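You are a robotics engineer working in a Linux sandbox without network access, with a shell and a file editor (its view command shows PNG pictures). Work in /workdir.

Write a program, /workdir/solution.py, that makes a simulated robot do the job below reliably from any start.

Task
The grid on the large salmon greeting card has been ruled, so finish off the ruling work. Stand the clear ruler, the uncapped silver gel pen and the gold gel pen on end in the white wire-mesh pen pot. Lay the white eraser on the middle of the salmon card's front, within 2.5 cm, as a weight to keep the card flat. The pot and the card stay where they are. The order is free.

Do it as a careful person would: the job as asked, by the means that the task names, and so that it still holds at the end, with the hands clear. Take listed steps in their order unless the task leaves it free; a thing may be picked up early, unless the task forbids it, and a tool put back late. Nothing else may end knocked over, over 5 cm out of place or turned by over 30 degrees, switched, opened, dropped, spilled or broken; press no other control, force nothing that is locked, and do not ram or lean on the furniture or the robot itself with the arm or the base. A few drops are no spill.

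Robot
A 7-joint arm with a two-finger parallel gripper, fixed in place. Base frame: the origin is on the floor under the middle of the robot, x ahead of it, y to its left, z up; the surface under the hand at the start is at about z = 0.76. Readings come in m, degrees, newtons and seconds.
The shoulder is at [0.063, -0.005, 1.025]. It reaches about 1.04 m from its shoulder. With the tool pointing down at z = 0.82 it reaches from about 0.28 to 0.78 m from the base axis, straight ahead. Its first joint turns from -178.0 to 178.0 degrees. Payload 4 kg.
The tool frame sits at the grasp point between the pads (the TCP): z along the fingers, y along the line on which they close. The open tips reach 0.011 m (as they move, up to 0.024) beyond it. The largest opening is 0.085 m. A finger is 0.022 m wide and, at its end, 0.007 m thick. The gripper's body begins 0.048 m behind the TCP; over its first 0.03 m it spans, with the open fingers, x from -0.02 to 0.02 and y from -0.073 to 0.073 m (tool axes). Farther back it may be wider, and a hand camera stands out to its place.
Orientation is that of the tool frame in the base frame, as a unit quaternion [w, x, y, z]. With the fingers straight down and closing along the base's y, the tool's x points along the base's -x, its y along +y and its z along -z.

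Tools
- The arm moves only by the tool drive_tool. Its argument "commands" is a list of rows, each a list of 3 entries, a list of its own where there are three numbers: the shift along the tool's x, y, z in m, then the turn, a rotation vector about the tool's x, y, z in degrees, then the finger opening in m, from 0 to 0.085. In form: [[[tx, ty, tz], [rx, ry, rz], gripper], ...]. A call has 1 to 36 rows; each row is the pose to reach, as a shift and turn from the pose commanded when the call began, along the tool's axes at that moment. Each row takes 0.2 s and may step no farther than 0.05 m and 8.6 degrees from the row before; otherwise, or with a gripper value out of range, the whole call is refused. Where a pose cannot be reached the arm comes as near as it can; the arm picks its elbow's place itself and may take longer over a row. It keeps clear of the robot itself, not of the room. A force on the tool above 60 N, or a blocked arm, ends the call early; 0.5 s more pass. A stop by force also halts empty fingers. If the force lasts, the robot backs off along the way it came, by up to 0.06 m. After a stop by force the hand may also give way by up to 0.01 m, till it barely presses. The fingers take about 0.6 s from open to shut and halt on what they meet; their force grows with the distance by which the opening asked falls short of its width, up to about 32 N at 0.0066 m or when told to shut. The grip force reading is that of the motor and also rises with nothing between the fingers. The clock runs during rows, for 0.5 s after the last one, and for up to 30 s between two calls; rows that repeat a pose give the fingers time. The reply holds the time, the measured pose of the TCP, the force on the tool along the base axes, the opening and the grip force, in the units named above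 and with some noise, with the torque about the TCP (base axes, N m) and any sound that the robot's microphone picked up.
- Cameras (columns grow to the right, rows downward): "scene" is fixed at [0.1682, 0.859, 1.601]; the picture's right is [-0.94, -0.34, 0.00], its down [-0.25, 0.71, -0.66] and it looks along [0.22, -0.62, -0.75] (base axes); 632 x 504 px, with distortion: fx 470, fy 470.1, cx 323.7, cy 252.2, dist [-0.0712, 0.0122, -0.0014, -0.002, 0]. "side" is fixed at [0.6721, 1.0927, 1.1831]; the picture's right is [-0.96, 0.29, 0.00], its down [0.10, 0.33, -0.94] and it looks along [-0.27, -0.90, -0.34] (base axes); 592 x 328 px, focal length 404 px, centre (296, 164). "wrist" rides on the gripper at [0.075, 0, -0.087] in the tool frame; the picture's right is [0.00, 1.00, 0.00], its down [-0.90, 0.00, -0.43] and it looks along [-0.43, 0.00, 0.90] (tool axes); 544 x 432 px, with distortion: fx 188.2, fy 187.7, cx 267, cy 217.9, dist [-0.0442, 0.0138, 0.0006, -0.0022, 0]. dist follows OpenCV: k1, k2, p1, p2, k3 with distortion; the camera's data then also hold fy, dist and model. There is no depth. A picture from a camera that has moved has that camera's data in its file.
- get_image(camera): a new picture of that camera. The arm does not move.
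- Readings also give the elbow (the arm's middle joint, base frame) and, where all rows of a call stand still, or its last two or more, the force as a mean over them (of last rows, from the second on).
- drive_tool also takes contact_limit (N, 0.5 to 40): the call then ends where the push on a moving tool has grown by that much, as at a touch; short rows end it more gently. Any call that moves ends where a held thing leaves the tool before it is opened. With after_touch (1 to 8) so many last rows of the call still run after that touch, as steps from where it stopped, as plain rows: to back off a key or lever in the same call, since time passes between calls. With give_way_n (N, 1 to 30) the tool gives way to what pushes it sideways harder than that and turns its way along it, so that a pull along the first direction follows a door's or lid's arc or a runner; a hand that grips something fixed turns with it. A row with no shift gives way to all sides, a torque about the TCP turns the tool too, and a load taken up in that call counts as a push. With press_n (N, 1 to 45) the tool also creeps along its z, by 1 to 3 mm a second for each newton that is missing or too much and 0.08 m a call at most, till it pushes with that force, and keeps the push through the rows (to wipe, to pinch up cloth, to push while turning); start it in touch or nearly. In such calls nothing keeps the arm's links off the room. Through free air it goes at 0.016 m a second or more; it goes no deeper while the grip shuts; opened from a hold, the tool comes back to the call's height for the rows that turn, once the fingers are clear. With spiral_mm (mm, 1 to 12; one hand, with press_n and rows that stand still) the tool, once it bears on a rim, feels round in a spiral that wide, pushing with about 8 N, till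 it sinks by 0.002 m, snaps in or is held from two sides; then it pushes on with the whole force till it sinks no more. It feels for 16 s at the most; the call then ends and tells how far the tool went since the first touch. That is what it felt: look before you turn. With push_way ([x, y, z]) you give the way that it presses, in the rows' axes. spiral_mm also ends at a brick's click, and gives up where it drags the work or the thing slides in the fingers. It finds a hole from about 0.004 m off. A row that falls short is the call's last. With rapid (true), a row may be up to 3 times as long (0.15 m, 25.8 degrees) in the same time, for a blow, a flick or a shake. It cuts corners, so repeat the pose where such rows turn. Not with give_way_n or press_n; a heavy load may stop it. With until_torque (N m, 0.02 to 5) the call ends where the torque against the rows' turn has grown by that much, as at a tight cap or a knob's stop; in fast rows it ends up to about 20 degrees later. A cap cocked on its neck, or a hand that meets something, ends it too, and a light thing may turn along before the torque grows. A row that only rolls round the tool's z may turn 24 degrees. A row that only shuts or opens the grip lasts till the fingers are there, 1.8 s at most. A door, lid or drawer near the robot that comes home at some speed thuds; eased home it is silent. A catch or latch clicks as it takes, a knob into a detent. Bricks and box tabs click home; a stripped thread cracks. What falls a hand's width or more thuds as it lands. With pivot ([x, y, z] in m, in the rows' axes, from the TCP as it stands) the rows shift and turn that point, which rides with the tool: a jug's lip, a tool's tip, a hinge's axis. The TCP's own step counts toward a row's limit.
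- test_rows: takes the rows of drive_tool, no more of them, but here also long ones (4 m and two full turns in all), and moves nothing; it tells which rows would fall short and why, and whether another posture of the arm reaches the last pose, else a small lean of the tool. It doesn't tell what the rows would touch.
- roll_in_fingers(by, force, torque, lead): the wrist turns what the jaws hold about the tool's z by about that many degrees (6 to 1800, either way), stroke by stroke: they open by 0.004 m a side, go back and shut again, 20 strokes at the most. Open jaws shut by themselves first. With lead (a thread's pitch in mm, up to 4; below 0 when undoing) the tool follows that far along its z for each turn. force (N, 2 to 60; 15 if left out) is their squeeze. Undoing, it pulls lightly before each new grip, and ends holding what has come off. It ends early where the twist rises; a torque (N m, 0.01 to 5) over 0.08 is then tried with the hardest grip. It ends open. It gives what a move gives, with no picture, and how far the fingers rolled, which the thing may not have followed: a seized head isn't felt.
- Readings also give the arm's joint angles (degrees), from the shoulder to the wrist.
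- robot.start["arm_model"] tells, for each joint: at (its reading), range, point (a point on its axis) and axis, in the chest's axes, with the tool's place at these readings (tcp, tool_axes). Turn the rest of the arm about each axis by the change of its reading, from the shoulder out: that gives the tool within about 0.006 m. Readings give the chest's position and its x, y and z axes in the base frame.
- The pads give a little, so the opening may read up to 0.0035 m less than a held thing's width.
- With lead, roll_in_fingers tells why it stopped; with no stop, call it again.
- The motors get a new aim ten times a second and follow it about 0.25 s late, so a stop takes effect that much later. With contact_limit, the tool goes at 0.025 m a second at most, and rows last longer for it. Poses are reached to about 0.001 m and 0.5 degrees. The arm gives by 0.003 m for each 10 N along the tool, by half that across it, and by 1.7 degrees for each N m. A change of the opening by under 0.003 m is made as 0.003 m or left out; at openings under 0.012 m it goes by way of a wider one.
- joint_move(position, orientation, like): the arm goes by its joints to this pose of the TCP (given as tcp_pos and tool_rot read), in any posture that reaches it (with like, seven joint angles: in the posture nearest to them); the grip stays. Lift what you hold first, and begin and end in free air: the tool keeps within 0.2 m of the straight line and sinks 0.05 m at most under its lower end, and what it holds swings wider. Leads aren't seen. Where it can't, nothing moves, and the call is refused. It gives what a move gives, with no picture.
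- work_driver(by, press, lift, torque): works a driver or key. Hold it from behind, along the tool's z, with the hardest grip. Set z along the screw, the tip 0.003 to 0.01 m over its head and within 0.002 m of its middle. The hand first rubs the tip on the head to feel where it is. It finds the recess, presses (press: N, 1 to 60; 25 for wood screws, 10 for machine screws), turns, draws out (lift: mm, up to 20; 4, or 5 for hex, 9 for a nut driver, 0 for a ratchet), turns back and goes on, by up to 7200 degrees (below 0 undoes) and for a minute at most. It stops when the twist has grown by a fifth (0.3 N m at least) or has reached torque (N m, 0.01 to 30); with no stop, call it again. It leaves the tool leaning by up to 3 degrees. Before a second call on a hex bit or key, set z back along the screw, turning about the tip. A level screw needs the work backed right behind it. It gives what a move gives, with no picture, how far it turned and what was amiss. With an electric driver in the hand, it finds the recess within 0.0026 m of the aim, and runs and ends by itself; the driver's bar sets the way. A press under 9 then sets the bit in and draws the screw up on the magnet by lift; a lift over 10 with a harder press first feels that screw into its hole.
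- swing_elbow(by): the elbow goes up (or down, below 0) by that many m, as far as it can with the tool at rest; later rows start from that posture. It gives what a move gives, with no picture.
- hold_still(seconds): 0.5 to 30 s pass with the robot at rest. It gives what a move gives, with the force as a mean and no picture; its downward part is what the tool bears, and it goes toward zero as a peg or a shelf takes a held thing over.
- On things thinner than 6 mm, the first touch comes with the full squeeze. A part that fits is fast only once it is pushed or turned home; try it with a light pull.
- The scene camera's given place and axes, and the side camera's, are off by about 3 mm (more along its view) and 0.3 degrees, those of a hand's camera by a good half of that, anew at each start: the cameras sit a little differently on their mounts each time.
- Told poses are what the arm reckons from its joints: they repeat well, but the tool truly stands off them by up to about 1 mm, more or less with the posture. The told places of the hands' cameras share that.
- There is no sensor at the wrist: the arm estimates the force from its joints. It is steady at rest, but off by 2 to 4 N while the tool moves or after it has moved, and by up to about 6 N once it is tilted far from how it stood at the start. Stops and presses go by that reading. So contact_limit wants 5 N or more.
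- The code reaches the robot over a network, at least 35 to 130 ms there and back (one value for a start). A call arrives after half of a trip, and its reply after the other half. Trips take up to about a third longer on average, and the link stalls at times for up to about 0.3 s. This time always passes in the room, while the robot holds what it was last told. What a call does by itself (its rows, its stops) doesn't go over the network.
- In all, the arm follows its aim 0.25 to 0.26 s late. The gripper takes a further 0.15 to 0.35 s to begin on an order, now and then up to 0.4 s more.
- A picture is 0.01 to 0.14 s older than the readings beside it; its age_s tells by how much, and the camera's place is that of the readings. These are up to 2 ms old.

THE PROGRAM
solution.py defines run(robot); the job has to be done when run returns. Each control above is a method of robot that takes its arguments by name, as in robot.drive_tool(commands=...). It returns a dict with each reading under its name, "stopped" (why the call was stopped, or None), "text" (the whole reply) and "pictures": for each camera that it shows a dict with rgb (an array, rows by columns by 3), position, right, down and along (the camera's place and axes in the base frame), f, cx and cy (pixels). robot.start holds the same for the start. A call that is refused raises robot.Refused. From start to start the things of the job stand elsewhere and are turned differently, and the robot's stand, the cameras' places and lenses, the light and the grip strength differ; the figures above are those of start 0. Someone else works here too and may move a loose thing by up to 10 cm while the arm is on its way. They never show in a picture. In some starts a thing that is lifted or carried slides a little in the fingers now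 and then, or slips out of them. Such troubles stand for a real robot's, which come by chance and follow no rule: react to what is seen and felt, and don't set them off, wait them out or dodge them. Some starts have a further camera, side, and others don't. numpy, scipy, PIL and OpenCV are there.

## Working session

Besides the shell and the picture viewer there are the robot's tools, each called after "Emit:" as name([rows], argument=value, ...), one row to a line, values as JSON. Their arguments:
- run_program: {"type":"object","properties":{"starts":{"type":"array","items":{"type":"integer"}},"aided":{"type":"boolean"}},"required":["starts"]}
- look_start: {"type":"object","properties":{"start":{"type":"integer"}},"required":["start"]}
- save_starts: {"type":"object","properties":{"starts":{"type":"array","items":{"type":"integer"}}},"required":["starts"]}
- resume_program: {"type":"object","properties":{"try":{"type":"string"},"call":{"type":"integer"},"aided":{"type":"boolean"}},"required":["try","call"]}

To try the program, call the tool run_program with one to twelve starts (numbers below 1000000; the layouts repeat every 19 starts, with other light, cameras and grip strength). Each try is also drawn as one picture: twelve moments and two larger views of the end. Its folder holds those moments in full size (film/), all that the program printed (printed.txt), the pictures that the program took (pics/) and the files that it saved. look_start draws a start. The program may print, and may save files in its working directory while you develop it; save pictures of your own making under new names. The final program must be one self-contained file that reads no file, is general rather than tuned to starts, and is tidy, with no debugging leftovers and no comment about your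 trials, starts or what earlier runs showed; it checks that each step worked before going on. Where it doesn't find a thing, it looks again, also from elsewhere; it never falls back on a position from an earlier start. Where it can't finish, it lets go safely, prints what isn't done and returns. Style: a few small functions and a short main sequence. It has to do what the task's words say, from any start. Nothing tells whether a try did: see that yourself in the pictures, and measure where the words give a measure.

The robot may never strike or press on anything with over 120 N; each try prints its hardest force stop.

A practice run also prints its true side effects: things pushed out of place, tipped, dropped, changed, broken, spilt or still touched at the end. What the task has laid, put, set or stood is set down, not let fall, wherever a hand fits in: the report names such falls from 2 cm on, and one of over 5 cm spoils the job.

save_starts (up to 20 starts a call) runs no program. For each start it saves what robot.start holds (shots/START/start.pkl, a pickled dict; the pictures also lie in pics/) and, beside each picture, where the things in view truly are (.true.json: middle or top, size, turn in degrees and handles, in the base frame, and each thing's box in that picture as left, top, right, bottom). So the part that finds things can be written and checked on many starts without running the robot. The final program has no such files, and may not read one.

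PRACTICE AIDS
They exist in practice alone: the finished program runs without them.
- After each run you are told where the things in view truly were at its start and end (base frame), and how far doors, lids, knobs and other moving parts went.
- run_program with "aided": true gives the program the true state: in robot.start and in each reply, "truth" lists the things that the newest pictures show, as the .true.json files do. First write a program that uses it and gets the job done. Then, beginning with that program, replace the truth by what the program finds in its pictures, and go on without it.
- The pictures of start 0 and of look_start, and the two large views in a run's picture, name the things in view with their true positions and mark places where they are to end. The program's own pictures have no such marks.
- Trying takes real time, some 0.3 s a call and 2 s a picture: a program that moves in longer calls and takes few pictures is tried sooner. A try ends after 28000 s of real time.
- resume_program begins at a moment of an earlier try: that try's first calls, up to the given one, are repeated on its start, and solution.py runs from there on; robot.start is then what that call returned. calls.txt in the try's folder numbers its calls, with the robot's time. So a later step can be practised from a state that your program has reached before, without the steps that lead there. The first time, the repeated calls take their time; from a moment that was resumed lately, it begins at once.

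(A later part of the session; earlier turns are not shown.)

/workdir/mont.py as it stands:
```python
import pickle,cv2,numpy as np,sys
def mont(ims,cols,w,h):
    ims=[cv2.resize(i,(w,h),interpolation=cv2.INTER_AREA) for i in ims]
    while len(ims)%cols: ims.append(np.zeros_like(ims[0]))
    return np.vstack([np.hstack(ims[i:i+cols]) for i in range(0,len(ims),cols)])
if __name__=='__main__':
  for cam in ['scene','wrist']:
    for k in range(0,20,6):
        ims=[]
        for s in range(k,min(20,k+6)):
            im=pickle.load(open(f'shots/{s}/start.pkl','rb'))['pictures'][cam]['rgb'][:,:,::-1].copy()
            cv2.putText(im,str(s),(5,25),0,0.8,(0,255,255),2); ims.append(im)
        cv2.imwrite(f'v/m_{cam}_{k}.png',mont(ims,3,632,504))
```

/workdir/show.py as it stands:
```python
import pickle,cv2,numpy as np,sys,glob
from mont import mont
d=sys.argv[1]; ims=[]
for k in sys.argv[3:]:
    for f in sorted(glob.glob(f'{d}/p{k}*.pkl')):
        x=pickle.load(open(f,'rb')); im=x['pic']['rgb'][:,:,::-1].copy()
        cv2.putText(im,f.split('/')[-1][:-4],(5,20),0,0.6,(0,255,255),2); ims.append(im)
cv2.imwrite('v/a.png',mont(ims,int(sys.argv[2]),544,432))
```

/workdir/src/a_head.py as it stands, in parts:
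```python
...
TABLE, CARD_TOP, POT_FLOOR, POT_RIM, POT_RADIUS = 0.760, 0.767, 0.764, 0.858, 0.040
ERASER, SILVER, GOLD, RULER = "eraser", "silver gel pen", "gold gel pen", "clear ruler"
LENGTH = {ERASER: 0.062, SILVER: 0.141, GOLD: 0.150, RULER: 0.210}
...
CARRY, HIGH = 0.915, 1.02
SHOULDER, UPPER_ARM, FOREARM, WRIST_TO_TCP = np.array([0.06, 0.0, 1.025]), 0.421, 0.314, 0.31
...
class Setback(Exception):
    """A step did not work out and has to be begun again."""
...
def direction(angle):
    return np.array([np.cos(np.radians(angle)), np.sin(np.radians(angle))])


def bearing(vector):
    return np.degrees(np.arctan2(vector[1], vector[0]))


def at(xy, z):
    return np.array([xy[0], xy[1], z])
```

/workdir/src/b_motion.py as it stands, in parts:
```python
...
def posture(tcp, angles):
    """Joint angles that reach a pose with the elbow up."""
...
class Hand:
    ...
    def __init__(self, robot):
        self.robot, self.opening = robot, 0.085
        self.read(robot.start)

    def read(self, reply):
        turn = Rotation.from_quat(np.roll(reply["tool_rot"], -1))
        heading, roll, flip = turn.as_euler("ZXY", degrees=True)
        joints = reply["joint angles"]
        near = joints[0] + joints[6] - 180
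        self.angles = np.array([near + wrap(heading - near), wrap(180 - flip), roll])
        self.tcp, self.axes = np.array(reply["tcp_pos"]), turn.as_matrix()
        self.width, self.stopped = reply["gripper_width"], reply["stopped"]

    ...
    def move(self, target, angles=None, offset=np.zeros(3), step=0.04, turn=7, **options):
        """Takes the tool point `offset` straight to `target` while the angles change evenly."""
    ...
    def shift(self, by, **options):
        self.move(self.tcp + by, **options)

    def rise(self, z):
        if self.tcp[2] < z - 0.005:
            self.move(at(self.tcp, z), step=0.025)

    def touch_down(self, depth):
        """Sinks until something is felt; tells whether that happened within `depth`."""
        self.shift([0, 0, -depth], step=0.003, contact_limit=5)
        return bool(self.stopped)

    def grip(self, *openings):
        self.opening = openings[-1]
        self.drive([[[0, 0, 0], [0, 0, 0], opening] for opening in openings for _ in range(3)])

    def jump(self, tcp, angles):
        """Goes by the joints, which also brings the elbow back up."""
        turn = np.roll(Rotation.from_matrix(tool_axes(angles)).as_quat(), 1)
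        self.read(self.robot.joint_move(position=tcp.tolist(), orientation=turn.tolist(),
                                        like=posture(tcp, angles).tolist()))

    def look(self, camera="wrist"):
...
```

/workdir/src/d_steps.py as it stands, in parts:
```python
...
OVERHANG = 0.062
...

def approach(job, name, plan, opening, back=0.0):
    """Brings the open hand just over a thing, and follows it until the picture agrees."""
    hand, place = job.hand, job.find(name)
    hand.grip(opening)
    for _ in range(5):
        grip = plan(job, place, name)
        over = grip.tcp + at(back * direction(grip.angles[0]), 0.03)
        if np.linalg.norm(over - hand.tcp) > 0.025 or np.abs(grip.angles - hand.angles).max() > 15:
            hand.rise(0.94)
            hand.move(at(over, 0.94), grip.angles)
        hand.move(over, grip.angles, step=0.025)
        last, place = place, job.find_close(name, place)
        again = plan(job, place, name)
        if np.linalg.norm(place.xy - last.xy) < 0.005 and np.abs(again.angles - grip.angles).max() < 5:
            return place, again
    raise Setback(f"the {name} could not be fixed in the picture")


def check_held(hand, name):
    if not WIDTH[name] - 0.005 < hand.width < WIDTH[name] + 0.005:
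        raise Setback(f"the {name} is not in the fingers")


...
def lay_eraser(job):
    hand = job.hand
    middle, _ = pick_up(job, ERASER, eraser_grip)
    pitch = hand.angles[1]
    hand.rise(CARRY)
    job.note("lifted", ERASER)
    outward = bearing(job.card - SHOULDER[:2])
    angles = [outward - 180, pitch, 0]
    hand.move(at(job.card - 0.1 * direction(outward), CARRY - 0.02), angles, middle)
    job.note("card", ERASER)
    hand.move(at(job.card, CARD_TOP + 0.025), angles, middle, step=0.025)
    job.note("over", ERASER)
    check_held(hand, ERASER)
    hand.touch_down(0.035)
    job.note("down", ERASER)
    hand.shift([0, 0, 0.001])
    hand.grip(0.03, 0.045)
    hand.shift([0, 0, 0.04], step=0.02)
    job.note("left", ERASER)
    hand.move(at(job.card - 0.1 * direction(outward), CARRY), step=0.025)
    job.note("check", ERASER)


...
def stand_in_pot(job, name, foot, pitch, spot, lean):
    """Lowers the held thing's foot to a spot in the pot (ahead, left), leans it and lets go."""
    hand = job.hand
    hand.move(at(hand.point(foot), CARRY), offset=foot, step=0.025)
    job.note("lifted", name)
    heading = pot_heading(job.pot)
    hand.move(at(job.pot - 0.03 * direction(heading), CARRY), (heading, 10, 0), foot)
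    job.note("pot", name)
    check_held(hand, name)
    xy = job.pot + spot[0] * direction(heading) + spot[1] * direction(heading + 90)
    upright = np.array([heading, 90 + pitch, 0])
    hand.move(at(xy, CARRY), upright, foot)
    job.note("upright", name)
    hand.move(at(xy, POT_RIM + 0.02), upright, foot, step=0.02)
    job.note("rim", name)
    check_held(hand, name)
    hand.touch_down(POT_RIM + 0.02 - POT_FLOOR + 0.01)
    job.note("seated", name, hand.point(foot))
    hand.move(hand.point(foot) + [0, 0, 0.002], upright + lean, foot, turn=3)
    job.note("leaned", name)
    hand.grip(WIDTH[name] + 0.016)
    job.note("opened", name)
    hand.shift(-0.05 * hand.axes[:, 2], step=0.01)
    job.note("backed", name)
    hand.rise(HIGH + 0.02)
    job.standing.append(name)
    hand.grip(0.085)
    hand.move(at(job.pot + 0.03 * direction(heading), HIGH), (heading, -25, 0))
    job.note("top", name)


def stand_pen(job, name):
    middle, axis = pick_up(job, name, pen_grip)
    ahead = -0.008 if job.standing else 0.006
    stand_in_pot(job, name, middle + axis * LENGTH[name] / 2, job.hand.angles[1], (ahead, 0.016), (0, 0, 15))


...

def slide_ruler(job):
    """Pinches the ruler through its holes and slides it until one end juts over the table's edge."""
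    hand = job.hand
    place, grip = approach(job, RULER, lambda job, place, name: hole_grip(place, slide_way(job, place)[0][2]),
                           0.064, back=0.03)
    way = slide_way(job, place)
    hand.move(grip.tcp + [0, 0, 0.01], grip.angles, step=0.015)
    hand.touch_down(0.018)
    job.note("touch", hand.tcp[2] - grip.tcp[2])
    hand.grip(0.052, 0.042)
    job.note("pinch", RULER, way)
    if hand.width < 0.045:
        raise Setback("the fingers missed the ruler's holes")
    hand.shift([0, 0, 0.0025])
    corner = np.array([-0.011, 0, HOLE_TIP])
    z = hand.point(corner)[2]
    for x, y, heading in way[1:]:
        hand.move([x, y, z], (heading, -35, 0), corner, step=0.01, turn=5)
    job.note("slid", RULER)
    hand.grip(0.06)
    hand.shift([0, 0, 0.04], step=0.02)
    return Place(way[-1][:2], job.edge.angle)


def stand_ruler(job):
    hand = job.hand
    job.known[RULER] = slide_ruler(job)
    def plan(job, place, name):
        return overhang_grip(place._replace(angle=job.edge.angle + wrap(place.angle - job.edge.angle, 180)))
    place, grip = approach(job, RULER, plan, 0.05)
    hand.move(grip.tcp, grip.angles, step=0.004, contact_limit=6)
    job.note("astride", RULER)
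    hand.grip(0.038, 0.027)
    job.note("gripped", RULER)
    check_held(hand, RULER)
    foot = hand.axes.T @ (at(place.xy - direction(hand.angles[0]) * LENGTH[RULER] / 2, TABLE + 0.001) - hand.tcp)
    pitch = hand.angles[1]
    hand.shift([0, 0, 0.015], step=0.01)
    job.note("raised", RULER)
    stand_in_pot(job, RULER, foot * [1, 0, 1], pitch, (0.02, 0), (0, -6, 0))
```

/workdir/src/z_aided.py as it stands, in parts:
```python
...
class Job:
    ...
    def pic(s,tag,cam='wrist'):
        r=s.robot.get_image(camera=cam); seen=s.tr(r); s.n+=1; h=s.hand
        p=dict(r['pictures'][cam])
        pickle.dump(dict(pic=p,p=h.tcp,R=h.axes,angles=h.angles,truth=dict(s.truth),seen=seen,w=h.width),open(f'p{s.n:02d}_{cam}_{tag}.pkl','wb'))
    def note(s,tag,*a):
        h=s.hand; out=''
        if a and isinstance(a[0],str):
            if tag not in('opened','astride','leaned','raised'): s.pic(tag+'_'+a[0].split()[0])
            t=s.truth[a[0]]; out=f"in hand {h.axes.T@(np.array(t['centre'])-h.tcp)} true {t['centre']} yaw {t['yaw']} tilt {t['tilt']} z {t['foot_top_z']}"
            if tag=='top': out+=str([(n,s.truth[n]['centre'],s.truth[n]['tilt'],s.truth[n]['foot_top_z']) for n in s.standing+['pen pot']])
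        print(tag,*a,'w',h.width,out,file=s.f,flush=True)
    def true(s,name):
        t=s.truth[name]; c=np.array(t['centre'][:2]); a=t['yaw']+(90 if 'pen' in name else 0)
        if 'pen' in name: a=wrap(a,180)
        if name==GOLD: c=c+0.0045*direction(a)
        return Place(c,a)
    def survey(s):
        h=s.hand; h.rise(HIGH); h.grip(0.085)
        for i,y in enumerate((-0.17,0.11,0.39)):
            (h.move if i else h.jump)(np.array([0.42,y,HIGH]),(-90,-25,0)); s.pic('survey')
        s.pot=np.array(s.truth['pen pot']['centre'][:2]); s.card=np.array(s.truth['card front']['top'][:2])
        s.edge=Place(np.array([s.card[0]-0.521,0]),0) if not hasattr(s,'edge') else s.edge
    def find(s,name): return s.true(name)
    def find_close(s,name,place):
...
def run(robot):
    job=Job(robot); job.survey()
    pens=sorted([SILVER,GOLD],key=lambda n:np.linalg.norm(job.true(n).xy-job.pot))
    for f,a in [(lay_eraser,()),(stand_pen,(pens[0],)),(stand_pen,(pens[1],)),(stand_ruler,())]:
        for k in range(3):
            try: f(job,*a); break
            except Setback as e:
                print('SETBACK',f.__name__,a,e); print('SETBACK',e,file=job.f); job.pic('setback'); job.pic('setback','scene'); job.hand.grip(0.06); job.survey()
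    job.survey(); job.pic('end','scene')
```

```bash
cd /workdir && for s in 1 2 3 4 7 9; do echo == $s; grep -E '^(gripped|lifted|pot|upright|rim|seated|card|down|top|close)' runs/012_start$s/log.txt | python3 -c "
import sys,re
for l in sys.stdin:
    if l.startswith('close'):
        v=re.findall(r'array\(\[(.*?)\]\)',l); a,b=[eval('['+x+']') for x in v]
        if abs(a[0]-b[0])+abs(a[1]-b[1])>0.005: print('\n  MOVED',l.strip())
        continue
    m=re.search(r'in hand \[(.*?)\]',l); v=[round(float(x)*1000) for x in m.group(1).split()]
    t=l.split()[0]
    if t=='gripped': print('\n ',l.split()[1],end=' ')
    if t=='top': print('top',re.findall(r\"\('(\w+)[^']*', (\[.*?\]), (\d+)\",l),end='')
    else: print(t[:3],v,end=' ')
print()"; done
```

```text
== 1

  eraser gri [-3, 0, 21] lif [-2, 0, 21] car [-4, -1, 22] dow [-3, 0, 21] 
  silver gri [48, -1, 32] lif [48, -2, 33] pot [48, -2, 33] upr [48, -2, 32] rim [47, -1, 32] sea [47, -2, 32] top [('silver', '[0.387, 0.041, 0.83]', '156'), ('pen', '[0.402, 0.03, 0.809]', '0')]
  gold gri [57, 0, 34] lif [56, 0, 34] pot [56, 0, 34] upr [56, 0, 33] rim [56, 1, 33] sea [55, 1, 34] top [('silver', '[0.392, 0.03, 0.824]', '145'), ('gold', '[0.385, 0.047, 0.832]', '160'), ('pen', '[0.399, 0.03, 0.809]', '0')]
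  MOVED close clear ruler Place(xy=array([0.242, 0.542]), angle=-179.0) Place(xy=array([0.271, 0.49 ]), angle=-178.0)

  MOVED close clear ruler Place(xy=array([0.271, 0.49 ]), angle=-178.0) Place(xy=array([0.29 , 0.455]), angle=-178.0)

  clear gri [63, 2, 50] 
  clear gri [67, 0, 34] lif [67, -1, 34] pot [68, 0, 34] upr [68, 0, 34] rim [68, 0, 34] sea [68, -1, 34] top [('silver', '[0.392, 0.03, 0.824]', '145'), ('gold', '[0.385, 0.047, 0.832]', '160'), ('clear', '[0.412, -0.001, 0.868]', '81'), ('pen', '[0.399, 0.03, 0.809]', '0')]
== 2

  eraser gri [-1, 0, 22] lif [-1, 0, 22] car [-1, 0, 22] dow [-1, 0, 22] 
  silver gri [48, 1, 32] lif [48, 2, 33] pot [49, 1, 33] upr [47, 2, 33] rim [48, 2, 32] sea [47, 2, 33] top [('silver', '[0.392, 0.035, 0.825]', '146'), ('pen', '[0.397, 0.044, 0.809]', '0')]
  gold gri [57, 0, 34] lif [57, 0, 33] pot [56, 0, 33] upr [56, 0, 34] rim [56, 0, 33] sea [54, 1, 32] top [('silver', '[0.392, 0.035, 0.825]', '146'), ('gold', '[0.38, 0.052, 0.83]', '156'), ('pen', '[0.397, 0.044, 0.809]', '0')]
  clear gri [67, 0, 36] lif [67, 0, 35] pot [67, -1, 36] upr [67, -1, 36] rim [67, -1, 35] sea [67, -1, 35] top [('silver', '[0.392, 0.035, 0.825]', '146'), ('gold', '[0.38, 0.052, 0.83]', '156'), ('clear', '[0.412, 0.015, 0.869]', '83'), ('pen', '[0.397, 0.044, 0.809]', '0')]
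== 3

  eraser gri [-1, 0, 22] lif [-1, 0, 22] car [-2, 0, 22] dow [-2, 0, 22] 
  silver gri [47, 0, 33] lif [47, 0, 33] pot [48, 0, 33] upr [47, 0, 33] rim [47, 0, 33] sea [47, 0, 32] top [('silver', '[0.346, 0.046, 0.829]', '154'), ('pen', '[0.362, 0.039, 0.809]', '0')]
  gold gri [57, 1, 34] lif [56, 1, 33] pot [57, 0, 34] upr [57, 0, 34] rim [57, 0, 33] sea [56, 0, 33] top [('silver', '[0.35, 0.034, 0.825]', '145'), ('gold', '[0.341, 0.047, 0.831]', '157'), ('pen', '[0.358, 0.038, 0.809]', '0')]
  clear gri [68, 0, 35] lif [68, 1, 35] pot [69, 0, 36] upr [68, 0, 36] rim [68, 0, 35] sea [69, 0, 35] top [('silver', '[0.351, 0.034, 0.824]', '145'), ('gold', '[0.343, 0.046, 0.831]', '157'), ('clear', '[0.378, 0.01, 0.869]', '83'), ('pen', '[0.359, 0.037, 0.809]', '0')]
== 4

  eraser gri [-1, 0, 22] lif [-1, 0, 22] car [-1, 0, 23] dow [-1, 0, 22] 
  silver gri [48, 1, 32] lif [48, 2, 31] pot [47, 1, 32] upr [48, 1, 32] rim [49, 2, 31] sea [48, 1, 31] top [('silver', '[0.407, 0.079, 0.829]', '153'), ('pen', '[0.42, 0.068, 0.809]', '0')]
  gold gri [57, 0, 34] lif [56, 0, 33] pot [56, 0, 33] upr [57, 1, 33] rim [58, 1, 33] sea [56, 1, 33] top [('silver', '[0.409, 0.069, 0.824]', '145'), ('gold', '[0.407, 0.085, 0.828]', '150'), ('pen', '[0.416, 0.07, 0.809]', '0')]
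  clear gri [67, 0, 34] lif [68, 0, 35] pot [67, 0, 37] upr [67, 0, 37] rim [67, 0, 37] sea [67, 0, 38] top [('silver', '[0.412, 0.066, 0.824]', '145'), ('gold', '[0.41, 0.081, 0.828]', '150'), ('clear', '[0.437, 0.039, 0.869]', '87'), ('pen', '[0.419, 0.066, 0.809]', '0')]
== 7

  eraser gri [-2, 1, 23] lif [-1, 1, 23] car [-1, 0, 24] dow [-1, 1, 23] 
  silver gri [47, 0, 33] lif [47, 1, 33] pot [48, 1, 33] upr [48, 0, 33] rim [48, -1, 32] sea [47, 1, 33] top [('silver', '[0.34, -0.001, 0.829]', '153'), ('pen', '[0.353, 0.009, 0.809]', '0')]
  gold gri [57, 1, 35] lif [56, 2, 34] pot [56, 1, 34] upr [57, 1, 33] rim [57, 1, 33] sea [55, 0, 33] top [('silver', '[0.34, -0.001, 0.829]', '153'), ('gold', '[0.34, 0.027, 0.832]', '160'), ('pen', '[0.353, 0.009, 0.809]', '0')]
== 9

  eraser gri [-1, -1, 22] lif [-1, -1, 22] car [-2, -1, 22] dow [-1, 0, 22] 
  gold gri [50, 1, 47] lif [51, 0, 46] pot [51, 0, 46] upr [51, 0, 46] rim [50, 0, 47] sea [49, 0, 47] top [('gold', '[0.434, 0.327, 0.826]', '147'), ('pen', '[0.444, 0.323, 0.809]', '0')]
  silver gri [49, 0, 48] lif [49, 1, 48] pot [50, -1, 47] upr [50, 0, 48] rim [49, -1, 48] sea [50, -1, 47] top [('gold', '[0.428, 0.312, 0.825]', '146'), ('silver', '[0.42, 0.323, 0.823]', '33'), ('pen', '[0.433, 0.318, 0.809]', '0')]
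  MOVED close clear ruler Place(xy=array([0.293, 0.421]), angle=-179.0) Place(xy=array([0.358, 0.41 ]), angle=-179.0)

  MOVED close clear ruler Place(xy=array([0.358, 0.41 ]), angle=-179.0) Place(xy=array([0.383, 0.405]), angle=-179.0)

  clear gri [62, 0, 49] 
  clear gri [68, 0, 34] lif [67, 0, 34] pot [66, -1, 39] upr [65, 0, 39] rim [65, 0, 40] sea [65, 0, 40] top [('gold', '[0.428, 0.312, 0.825]', '146'), ('silver', '[0.42, 0.323, 0.823]', '33'), ('clear', '[0.594, 0.244, 0.761]', '0'), ('pen', '[0.433, 0.318, 0.809]', '0')]
```

```bash
cd /workdir && ls runs/012_start9/*.pkl | sed 's/.*\///' | tr '\n' ' '; grep -A40 'SETBACK' runs/012_start9/log.txt | tail -1 >/dev/null; tail -42 runs/012_start9/log.txt | cut -c1-220 | head -34
```

```text
p01_wrist_survey.pkl p02_wrist_survey.pkl p03_wrist_survey.pkl p04_wrist_close_eraser.pkl p05_wrist_gripped_eraser.pkl p06_wrist_lifted_eraser.pkl p07_wrist_card_eraser.pkl p08_wrist_over_eraser.pkl p09_wrist_down_eraser.pkl p10_wrist_left_eraser.pkl p11_wrist_check_eraser.pkl p12_wrist_close_gold.pkl p13_wrist_gripped_gold.pkl p14_wrist_lifted_gold.pkl p15_wrist_pot_gold.pkl p16_wrist_upright_gold.pkl p17_wrist_rim_gold.pkl p18_wrist_seated_gold.pkl p19_wrist_backed_gold.pkl p20_wrist_top_gold.pkl p21_wrist_close_silver.pkl p22_wrist_gripped_silver.pkl p23_wrist_lifted_silver.pkl p24_wrist_pot_silver.pkl p25_wrist_upright_silver.pkl p26_wrist_rim_silver.pkl p27_wrist_seated_silver.pkl p28_wrist_backed_silver.pkl p29_wrist_top_silver.pkl p30_wrist_close_clear.pkl p31_wrist_pinch_clear.pkl p32_wrist_slid_clear.pkl p33_wrist_close_clear.pkl p34_wrist_close_clear.pkl p35_wrist_close_clear.pkl p36_wrist_gripped_clear.pkl p37_wrist_setback.pkl p38_scene_setback.pkl p39_wrist_survey.pkl p40_wrist_survey.pkl p41_wrist_survey.pkl p42_wrist_close_clear.pkl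 p43_wrist_pinch_clear.pkl p44_wrist_slid_clear.pkl p45_wrist_close_clear.pkl p46_wrist_gripped_clear.pkl p47_wrist_lifted_clear.pkl p48_wrist_pot_clear.pkl p49_wrist_upright_clear.pkl p50_wrist_rim_clear.pkl p51_wrist_seated_clear.pkl p52_wrist_backed_clear.pkl p53_wrist_top_clear.pkl p54_wrist_survey.pkl p55_wrist_survey.pkl p56_wrist_survey.pkl p57_scene_end.pkl pinch clear ruler [array([   0.383,    0.407, -270.   ]), array([   0.338 ,    0.4135, -270.    ]), array([   0.293,    0.42 , -270.   ])] w 0.0488 in hand [-0.0102  0.001   0.02  ] true [0.382, 0.407, 0.761] yaw -180.0 
      drive_tool 1 220.1 [0.3827, 0.4095, 0.7832] [69.4, 68.9, 23.6, 50.2, -2.7, 92.5, -144.2] [0.7, 0.3, 2.1] 0.0488 16.4  
      drive_tool 5 221.7 [0.3377, 0.4142, 0.7832] [74.0, 67.0, 23.2, 55.4, -3.4, 90.8, -147.5] [0.8, 0.0, 2.9] 0.0488 16.1  
      drive_tool 5 223.2 [0.2933, 0.4219, 0.7834] [78.1, 65.0, 22.6, 59.6, -4.9, 89.1, -150.8] [1.4, -0.7, 2.7] 0.0488 16.0  
slid clear ruler w 0.0488 in hand [-0.0104  0.0004  0.0201] true [0.293, 0.419, 0.761] yaw -180.0 tilt 0 z [0.76, 0.762]
      drive_tool 3 224.8 [0.2936, 0.4216, 0.7826] [77.9, 65.4, 22.5, 59.1, -4.9, 89.7, -150.7] [-0.1, -0.8, -0.7] 0.0597 0.0  
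      drive_tool 3 226.1 [0.2933, 0.421, 0.8221] [78.1, 61.9, 23.1, 59.0, -4.1, 92.9, -150.0] [-0.7, 0.6, -0.3] 0.0597 0.1  
      drive_tool 3 227.4 [0.2931, 0.4213, 0.8224] [78.1, 61.9, 23.1, 59.0, -4.1, 92.9, -150.0] [-0.8, 0.7, -0.4] 0.0496 0.1  
      drive_tool 5 229.0 [0.2931, 0.4221, 0.9406] [77.9, 54.4, 24.5, 51.9, -2.0, 106.8, -147.6] [0.1, 0.4, -0.9] 0.0496 0.0  
      drive_tool 15 232.5 [0.2177, 0.4189, 0.9395] [87.0, 23.3, 5.8, 101.8, 21.7, 54.5, -94.3] [-0.2, -0.9, 0.4] 0.0496 0.0  
      drive_tool 6 234.3 [0.2177, 0.4194, 0.8005] [89.7, 37.5, 9.9, 111.2, 27.2, 31.3, -105.1] [0.4, -1.1, 1.1] 0.0496 0.1  
close clear ruler Place(xy=array([0.293, 0.419]), angle=-180.0) Place(xy=array([0.292, 0.419]), angle=-180.0)
      drive_tool 8 236.5 [0.2163, 0.4193, 0.7704] [90.4, 41.5, 11.0, 111.6, 27.6, 27.4, -106.7] [-0.3, -1.3, -0.1] 0.0496 0.0  
astride clear ruler w 0.0496 in hand [0.068  0.0006 0.0345] true [0.292, 0.419, 0.761] yaw -180.0 tilt 0 z [0.76, 0.762]
      drive_tool 6 239.0 [0.2166, 0.4191, 0.7704] [90.3, 41.5, 11.0, 111.6, 27.6, 27.4, -106.7] [-0.1, -1.3, 0.0] 0.0325 12.2  
gripped clear ruler w 0.0325 in hand [0.0678 0.0004 0.0344] true [0.292, 0.419, 0.761] yaw -180.0 tilt 0 z [0.76, 0.762]
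      drive_tool 2 240.0 [0.2168, 0.4188, 0.7859] [89.9, 39.4, 10.3, 111.3, 27.0, 29.7, -105.5] [-0.4, -0.1, -1.4] 0.0325 12.8  
raised clear ruler w 0.0325 in hand [ 0.0624 -0.0001  0.0488] true [0.292, 0.419, 0.761] yaw -180.0 tilt 0 z [0.76, 0.762]
      drive_tool 6 241.8 [0.2162, 0.4189, 0.9245] [87.3, 24.2, 6.2, 103.5, 21.9, 51.5, -95.1] [0.8, 0.0, -0.8] 0.0325 13.0  
lifted clear ruler w 0.0325 in hand [0.0672 0.0002 0.0342] true [0.291, 0.419, 0.915] yaw -180.0 tilt 0 z [0.914, 0.916]
      drive_tool 14 245.4 [0.3729, 0.2034, 0.9723] [13.3, 12.8, -20.4, 107.6, 1.7, 57.4, 46.4] [0.6, -0.7, -1.0] 0.0325 12.7  
      drive_tool 13 248.5 [0.5431, 0.2682, 1.0143] [17.2, 33.7, -30.1, 71.4, 26.5, 75.5, 107.0] [0.0, -0.5, 0.4] 0.0325 12.4  
pot clear ruler w 0.0325 in hand [ 0.0663 -0.0007  0.039 ] true [0.49, 0.292, 0.964] yaw -25.0 tilt 34 z [0.904, 1.024]
      drive_tool 9 250.9 [0.4424, 0.3133, 1.0956] [62.5, 30.3, -18.0, 98.5, 73.8, 92.8, 48.7] [0.7, 0.1, -0.9] 0.0325 13.0  
upright clear ruler w 0.0325 in hand [ 0.0651 -0.0001  0.0393] true [0.456, 0.307, 1.021] yaw 156.0 tilt 94 z [0.916, 1.126]
      drive_tool 2 251.9 [0.4424, 0.3137, 1.0579] [62.8, 33.5, -17.7, 101.4, 74.5, 90.9, 43.6] [-0.5, 0.1, -0.1] 0.0325 12.5  
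rim clear ruler w 0.0325 in hand [0.0653 0.0001 0.0397] true [0.456, 0.307, 0.983] yaw 150.0 tilt 94 z [0.878, 1.088]
      drive_tool 21 254.5 [0.4424, 0.3135, 1.0378] [62.9, 35.5, -17.4, 102.5, 74.9, 90.0, 40.6] [-0.5, 0.5, 0.2] 0.0325 13.0 stopped in row 10: the force on the tool changed by as much as was asked; the commanded pose no
seated clear ruler [0.4498 0.309  0.8574] w 0.0325 in hand [0.0651 0.0001 0.0398] true [0.456, 0.307, 0.963] yaw 150.0 tilt 94 z [0.858, 1.068]
      drive_tool 3 255.7 [0.4588, 0.3058, 1.04] [58.3, 32.3, -18.6, 101.5, 72.9, 85.1, 45.7] [0.2, -0.2, -0.1] 0.0325 12.8  
leaned clear ruler w 0.0325 in hand [ 0.0708 -0.0002  0.0305] true [0.456, 0.307, 0.963] yaw 150.0 tilt 94 z [0.858, 1.068]
      drive_tool 3 257.3 [0.4588, 0.3057, 1.0401] [58.3, 32.3, -18.5, 101.5, 72.9, 85.1, 45.6] [0.3, -0.1, 0.1] 0.0485 0.0  
opened clear ruler w 0.0485 in hand [0.0709 0.     0.0304] true [0.456, 0.307, 0.963] yaw 150.0 tilt 94 z [0.858, 1.068]
      drive_tool 5 258.8 [0.4179, 0.3246, 1.0619] [63.0, 31.1, -20.2, 98.7, 69.3, 90.9, 46.9] [0.0, 0.4, -0.2] 0.0485 0.0  
```

```bash
cd /workdir && python3 show.py runs/012_start9 4 39 40 41 42 45 46 47 48 49 50 51 29
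```

```text
(no output)
```

View /workdir/v/a.png

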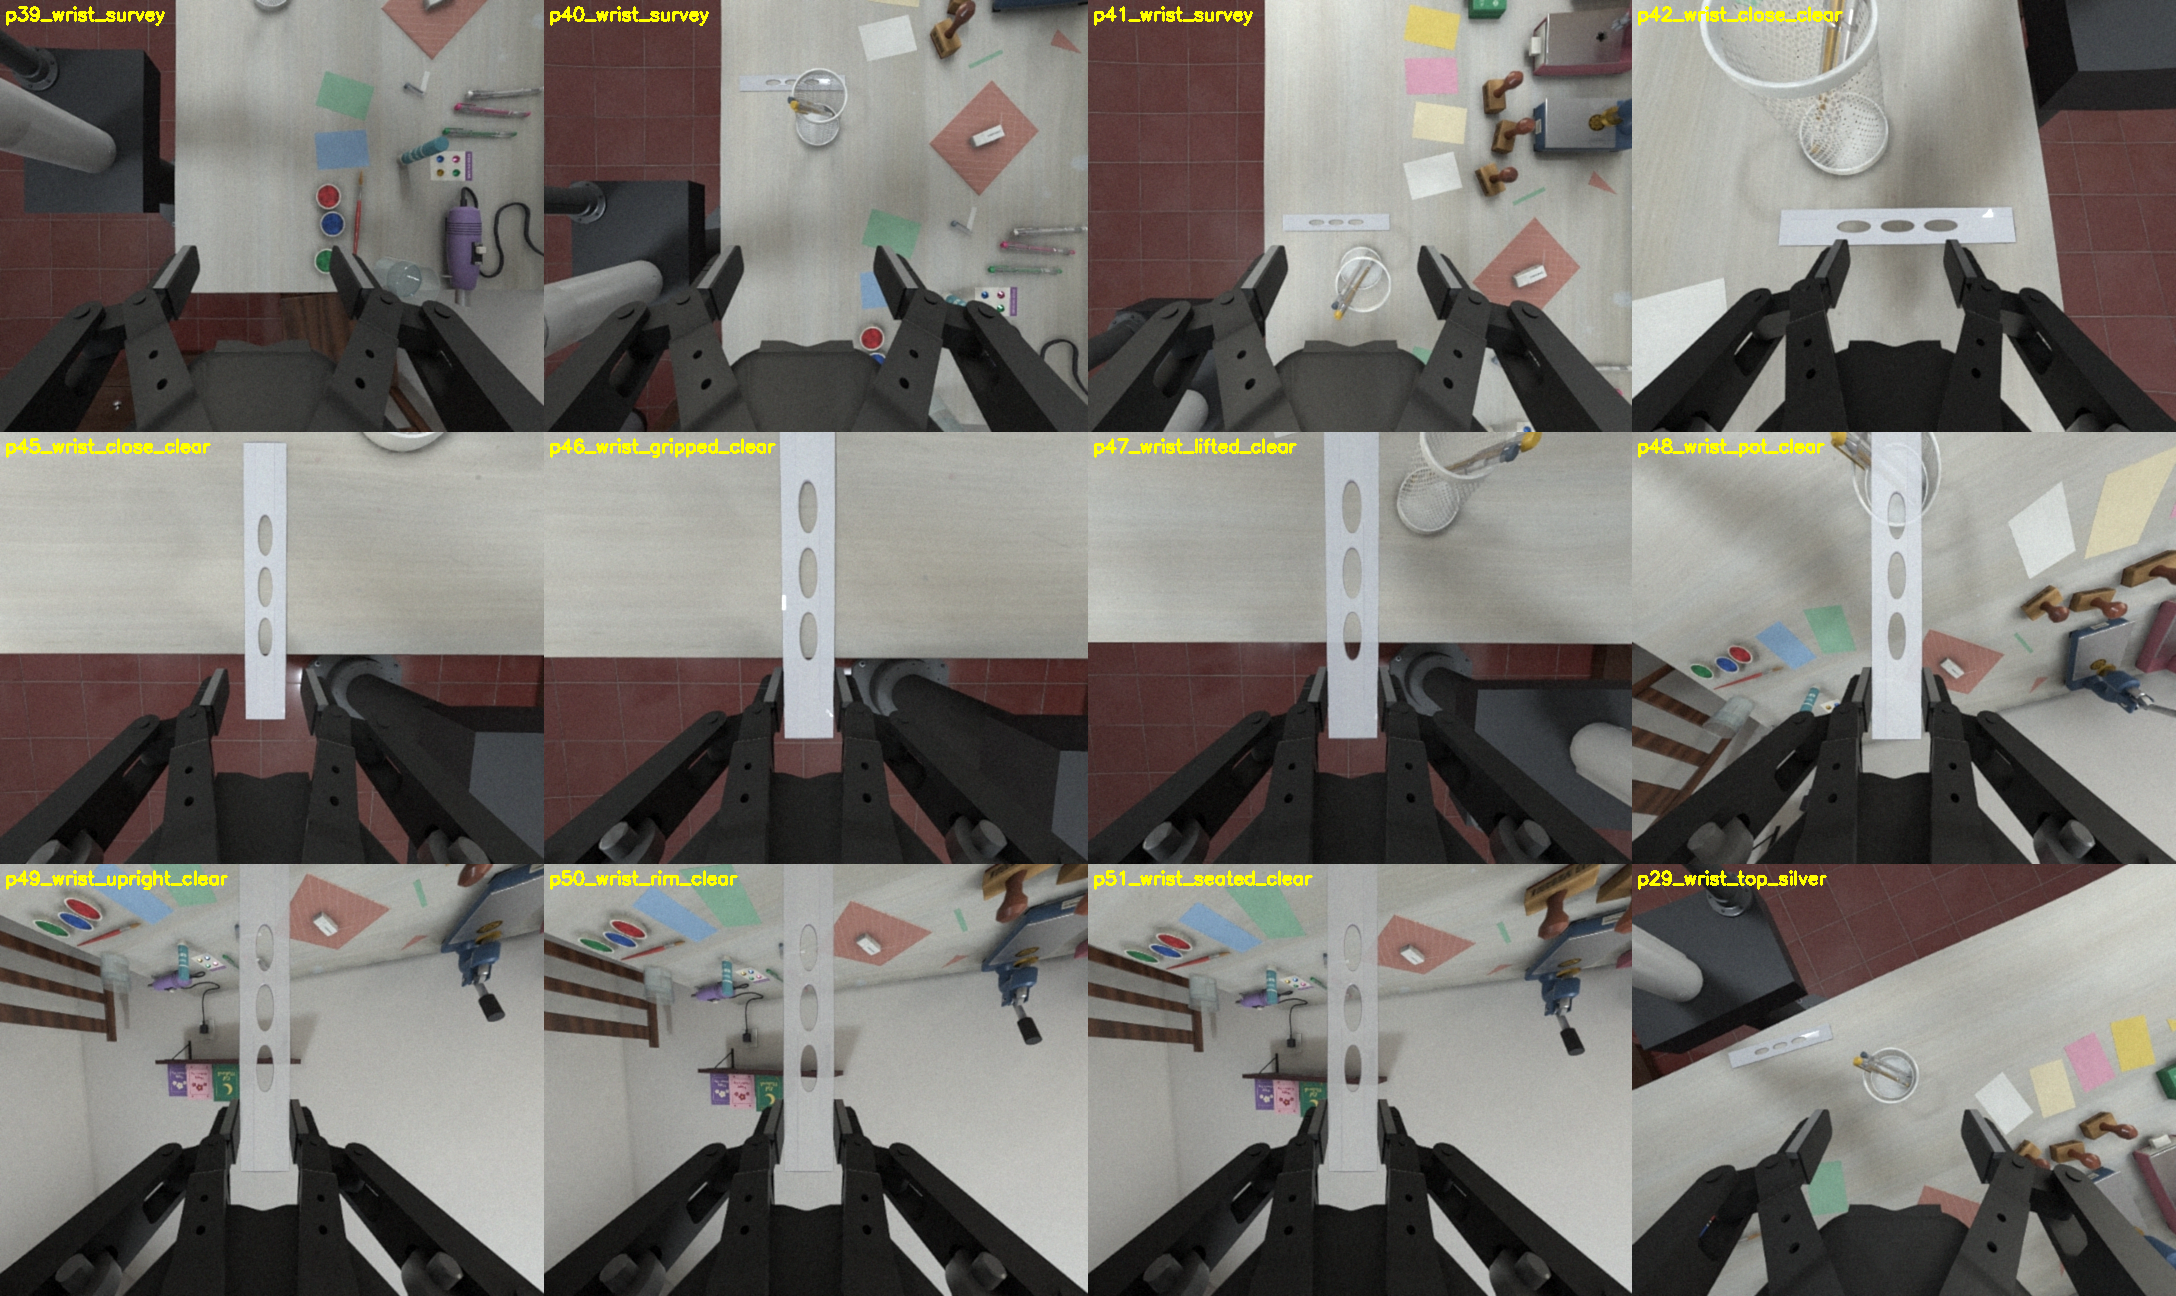

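```bash
cd /workdir && python3 - <<'E'
s=open('src/b_motion.py').read()
s=s.replace("""        self.robot, self.opening = robot, 0.085
""","""        self.robot, self.opening, self.angles = robot, 0.085, np.zeros(3)
""")
s=s.replace("""        joints = reply["joint angles"]
        near = joints[0] + joints[6] - 180
""","""        near = self.angles[0]
""")
s=s.replace("""        self.read(self.robot.joint_move(position=tcp.tolist(), orientation=turn.tolist(),
                                        like=posture(tcp, angles).tolist()))
""","""        reply = self.robot.joint_move(position=tcp.tolist(), orientation=turn.tolist(),
                                      like=posture(tcp, angles).tolist())
        self.angles = np.array(angles)
        self.read(reply)
""")
s=s.replace("""    def rise(self, z):
        if self.tcp[2] < z - 0.005:
            self.move(at(self.tcp, z), step=0.025)
""","""    def rise(self, z):
        \"\"\"Goes straight up; above the pot's height the fingers come to point nearly down.\"\"\"
        if self.tcp[2] < min(z, 0.87):
            self.move(at(self.tcp, min(z, 0.88)), step=0.025)
        if self.tcp[2] < z - 0.005:
            self.move(at(self.tcp, z), (self.angles[0], max(self.angles[1], -10), self.angles[2]))
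""")
open('src/b_motion.py','w').write(s)

s=open('src/d_steps.py').read()
s=s.replace("""def approach(job""",'''def look_down(job, xy):
    """A picture from high above, with xy a little ahead of the fingers."""
    hand = job.hand
    z = HIGH + 0.04 * (RULER in job.standing)
    outward = bearing(xy - SHOULDER[:2])
    radius = np.clip(np.linalg.norm(xy - SHOULDER[:2]), 0.36, 0.52)
    hand.rise(z)
    if hand.opening < 0.085:
        hand.grip(0.085)
    spot = SHOULDER[:2] + radius * direction(outward) + 0.11 * direction(outward - 90)
    hand.jump(at(spot, z), (outward - 100, -25, 0))
    return job.pic("view")


def approach(job''')
s=s.replace("""    hand.rise(CARRY)
    job.note("lifted", ERASER)""","""    hand.move(at(hand.tcp, CARRY), step=0.025)""")
s=s.replace("""    job.note("over", ERASER)
""","").replace("""    job.note("left", ERASER)
    hand.move(at(job.card - 0.1 * direction(outward), CARRY), step=0.025)
""","""    hand.move(at(job.card - 0.1 * direction(outward), CARRY), step=0.025)
""")
s=s.replace("""    hand.move(at(job.pot - 0.03 * direction(heading), CARRY), (heading, 10, 0), foot)
""","""    beside = job.pot + 0.02 * direction(heading) + 0.085 * direction(heading + 90)
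    hand.move(at(beside, hand.tcp[2]), (heading, pitch, 0))
""")
s=s.replace("""    hand.move(at(xy, POT_RIM + 0.02), upright, foot, step=0.02)
    job.note("rim", name)
    check_held(hand, name)
    hand.touch_down(POT_RIM + 0.02 - POT_FLOOR + 0.01)
""","""    check_held(hand, name)
    hand.touch_down(CARRY - POT_FLOOR + 0.01)
""").replace("self.shift([0, 0, -depth], step=0.003","self.shift([0, 0, -depth], step=0.004")
s=s.replace("""    job.note("backed", name)
    hand.rise(HIGH + 0.02)
    job.standing.append(name)
    hand.grip(0.085)
    hand.move(at(job.pot + 0.03 * direction(heading), HIGH), (heading, -25, 0))
""","""    hand.move(at(hand.tcp, HIGH + 0.04))
    job.standing.append(name)
    hand.grip(0.085)
    hand.move(at(job.pot + 0.05 * direction(heading), HIGH + 0.04 * (name == RULER)), (heading, -25, 0))
""")
s=s.replace("""    ahead = -0.008 if job.standing else 0.006
    stand_in_pot(job, name, middle + axis * LENGTH[name] / 2, job.hand.angles[1], (ahead, 0.016), (0, 0, 15))
""","""    spot, roll = ((-0.015, -0.013), -12) if job.standing else ((-0.002, 0.013), 12)
    stand_in_pot(job, name, middle + axis * LENGTH[name] / 2, job.hand.angles[1], spot, (0, 0, roll))
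""")
s=s.replace("""    job.known[RULER] = slide_ruler(job)
""","""    slide_ruler(job)
""").replace("hand.grip(0.038, 0.027)","hand.grip(0.038, 0.0)")
s=s.replace("""    hand.move(grip.tcp, grip.angles, step=0.004, contact_limit=6)
""","""    if (place.xy - job.edge.xy) @ direction(job.edge.angle) > LENGTH[RULER] / 2 - OVERHANG + 0.008:
        raise Setback("the ruler does not jut out far enough")
    hand.move(grip.tcp, grip.angles, step=0.004, contact_limit=6)
""")
open('src/d_steps.py','w').write(s)

s=open('src/z_aided.py').read()
s=s.replace("""        h=s.hand; h.rise(HIGH); h.grip(0.085)
        for i,y in enumerate((-0.17,0.11,0.39)):
            (h.move if i else h.jump)(np.array([0.42,y,HIGH]),(-90,-25,0)); s.pic('survey')
""","""        for xy in ((0.42,-0.02),(0.45,0.28),(0.35,0.52)): look_down(s,np.array(xy))
""").replace("def find(s,name): return s.true(name)","def find(s,name): look_down(s,s.true(name).xy); return s.true(name)")
s=s.replace("job.survey(); job.pic('end','scene')","job.pic('end','scene')")
s=s.replace("if tag not in('opened','astride','leaned','raised'): s.pic","if tag in('opened','astride','leaned','raised'): return\n            s.pic")
open('src/z_aided.py','w').write(s)
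E
cat src/a_head.py src/b_motion.py src/d_steps.py src/z_aided.py > solution.py
cat > brief.py <<'E'
import sys,re,glob
for d in sys.argv[1:]:
  print('\n==',d,end='')
  for l in open(d+'/log.txt'):
    if l.startswith('close'):
        v=re.findall(r'array\(\[(.*?)\]\)',l); a,b=[eval('['+x+']') for x in v]
        if abs(a[0]-b[0])+abs(a[1]-b[1])>0.005: print('\n  MOVED',l.split()[1],a,b,end='')
        continue
    if l.startswith('SETBACK'): print('\n ',l.strip(),end='')
    m=re.search(r'in hand \[(.*?)\]',l)
    if not m: continue
    v=[round(float(x)*1000) for x in m.group(1).split()]
    t=l.split()[0]
    if t in('pinch','slid','check'): continue
    if t=='gripped': print('\n ',l.split()[1],end=' ')
    if t=='top': print('top',[(a,b,min(int(c),180-int(c))) for a,b,c in re.findall(r"\('(\w+)[^']*', (\[.*?\]), (\d+)",l)],end='')
    else: print(t[:3],v,end=' ')
E
```

```text
(no output)
```

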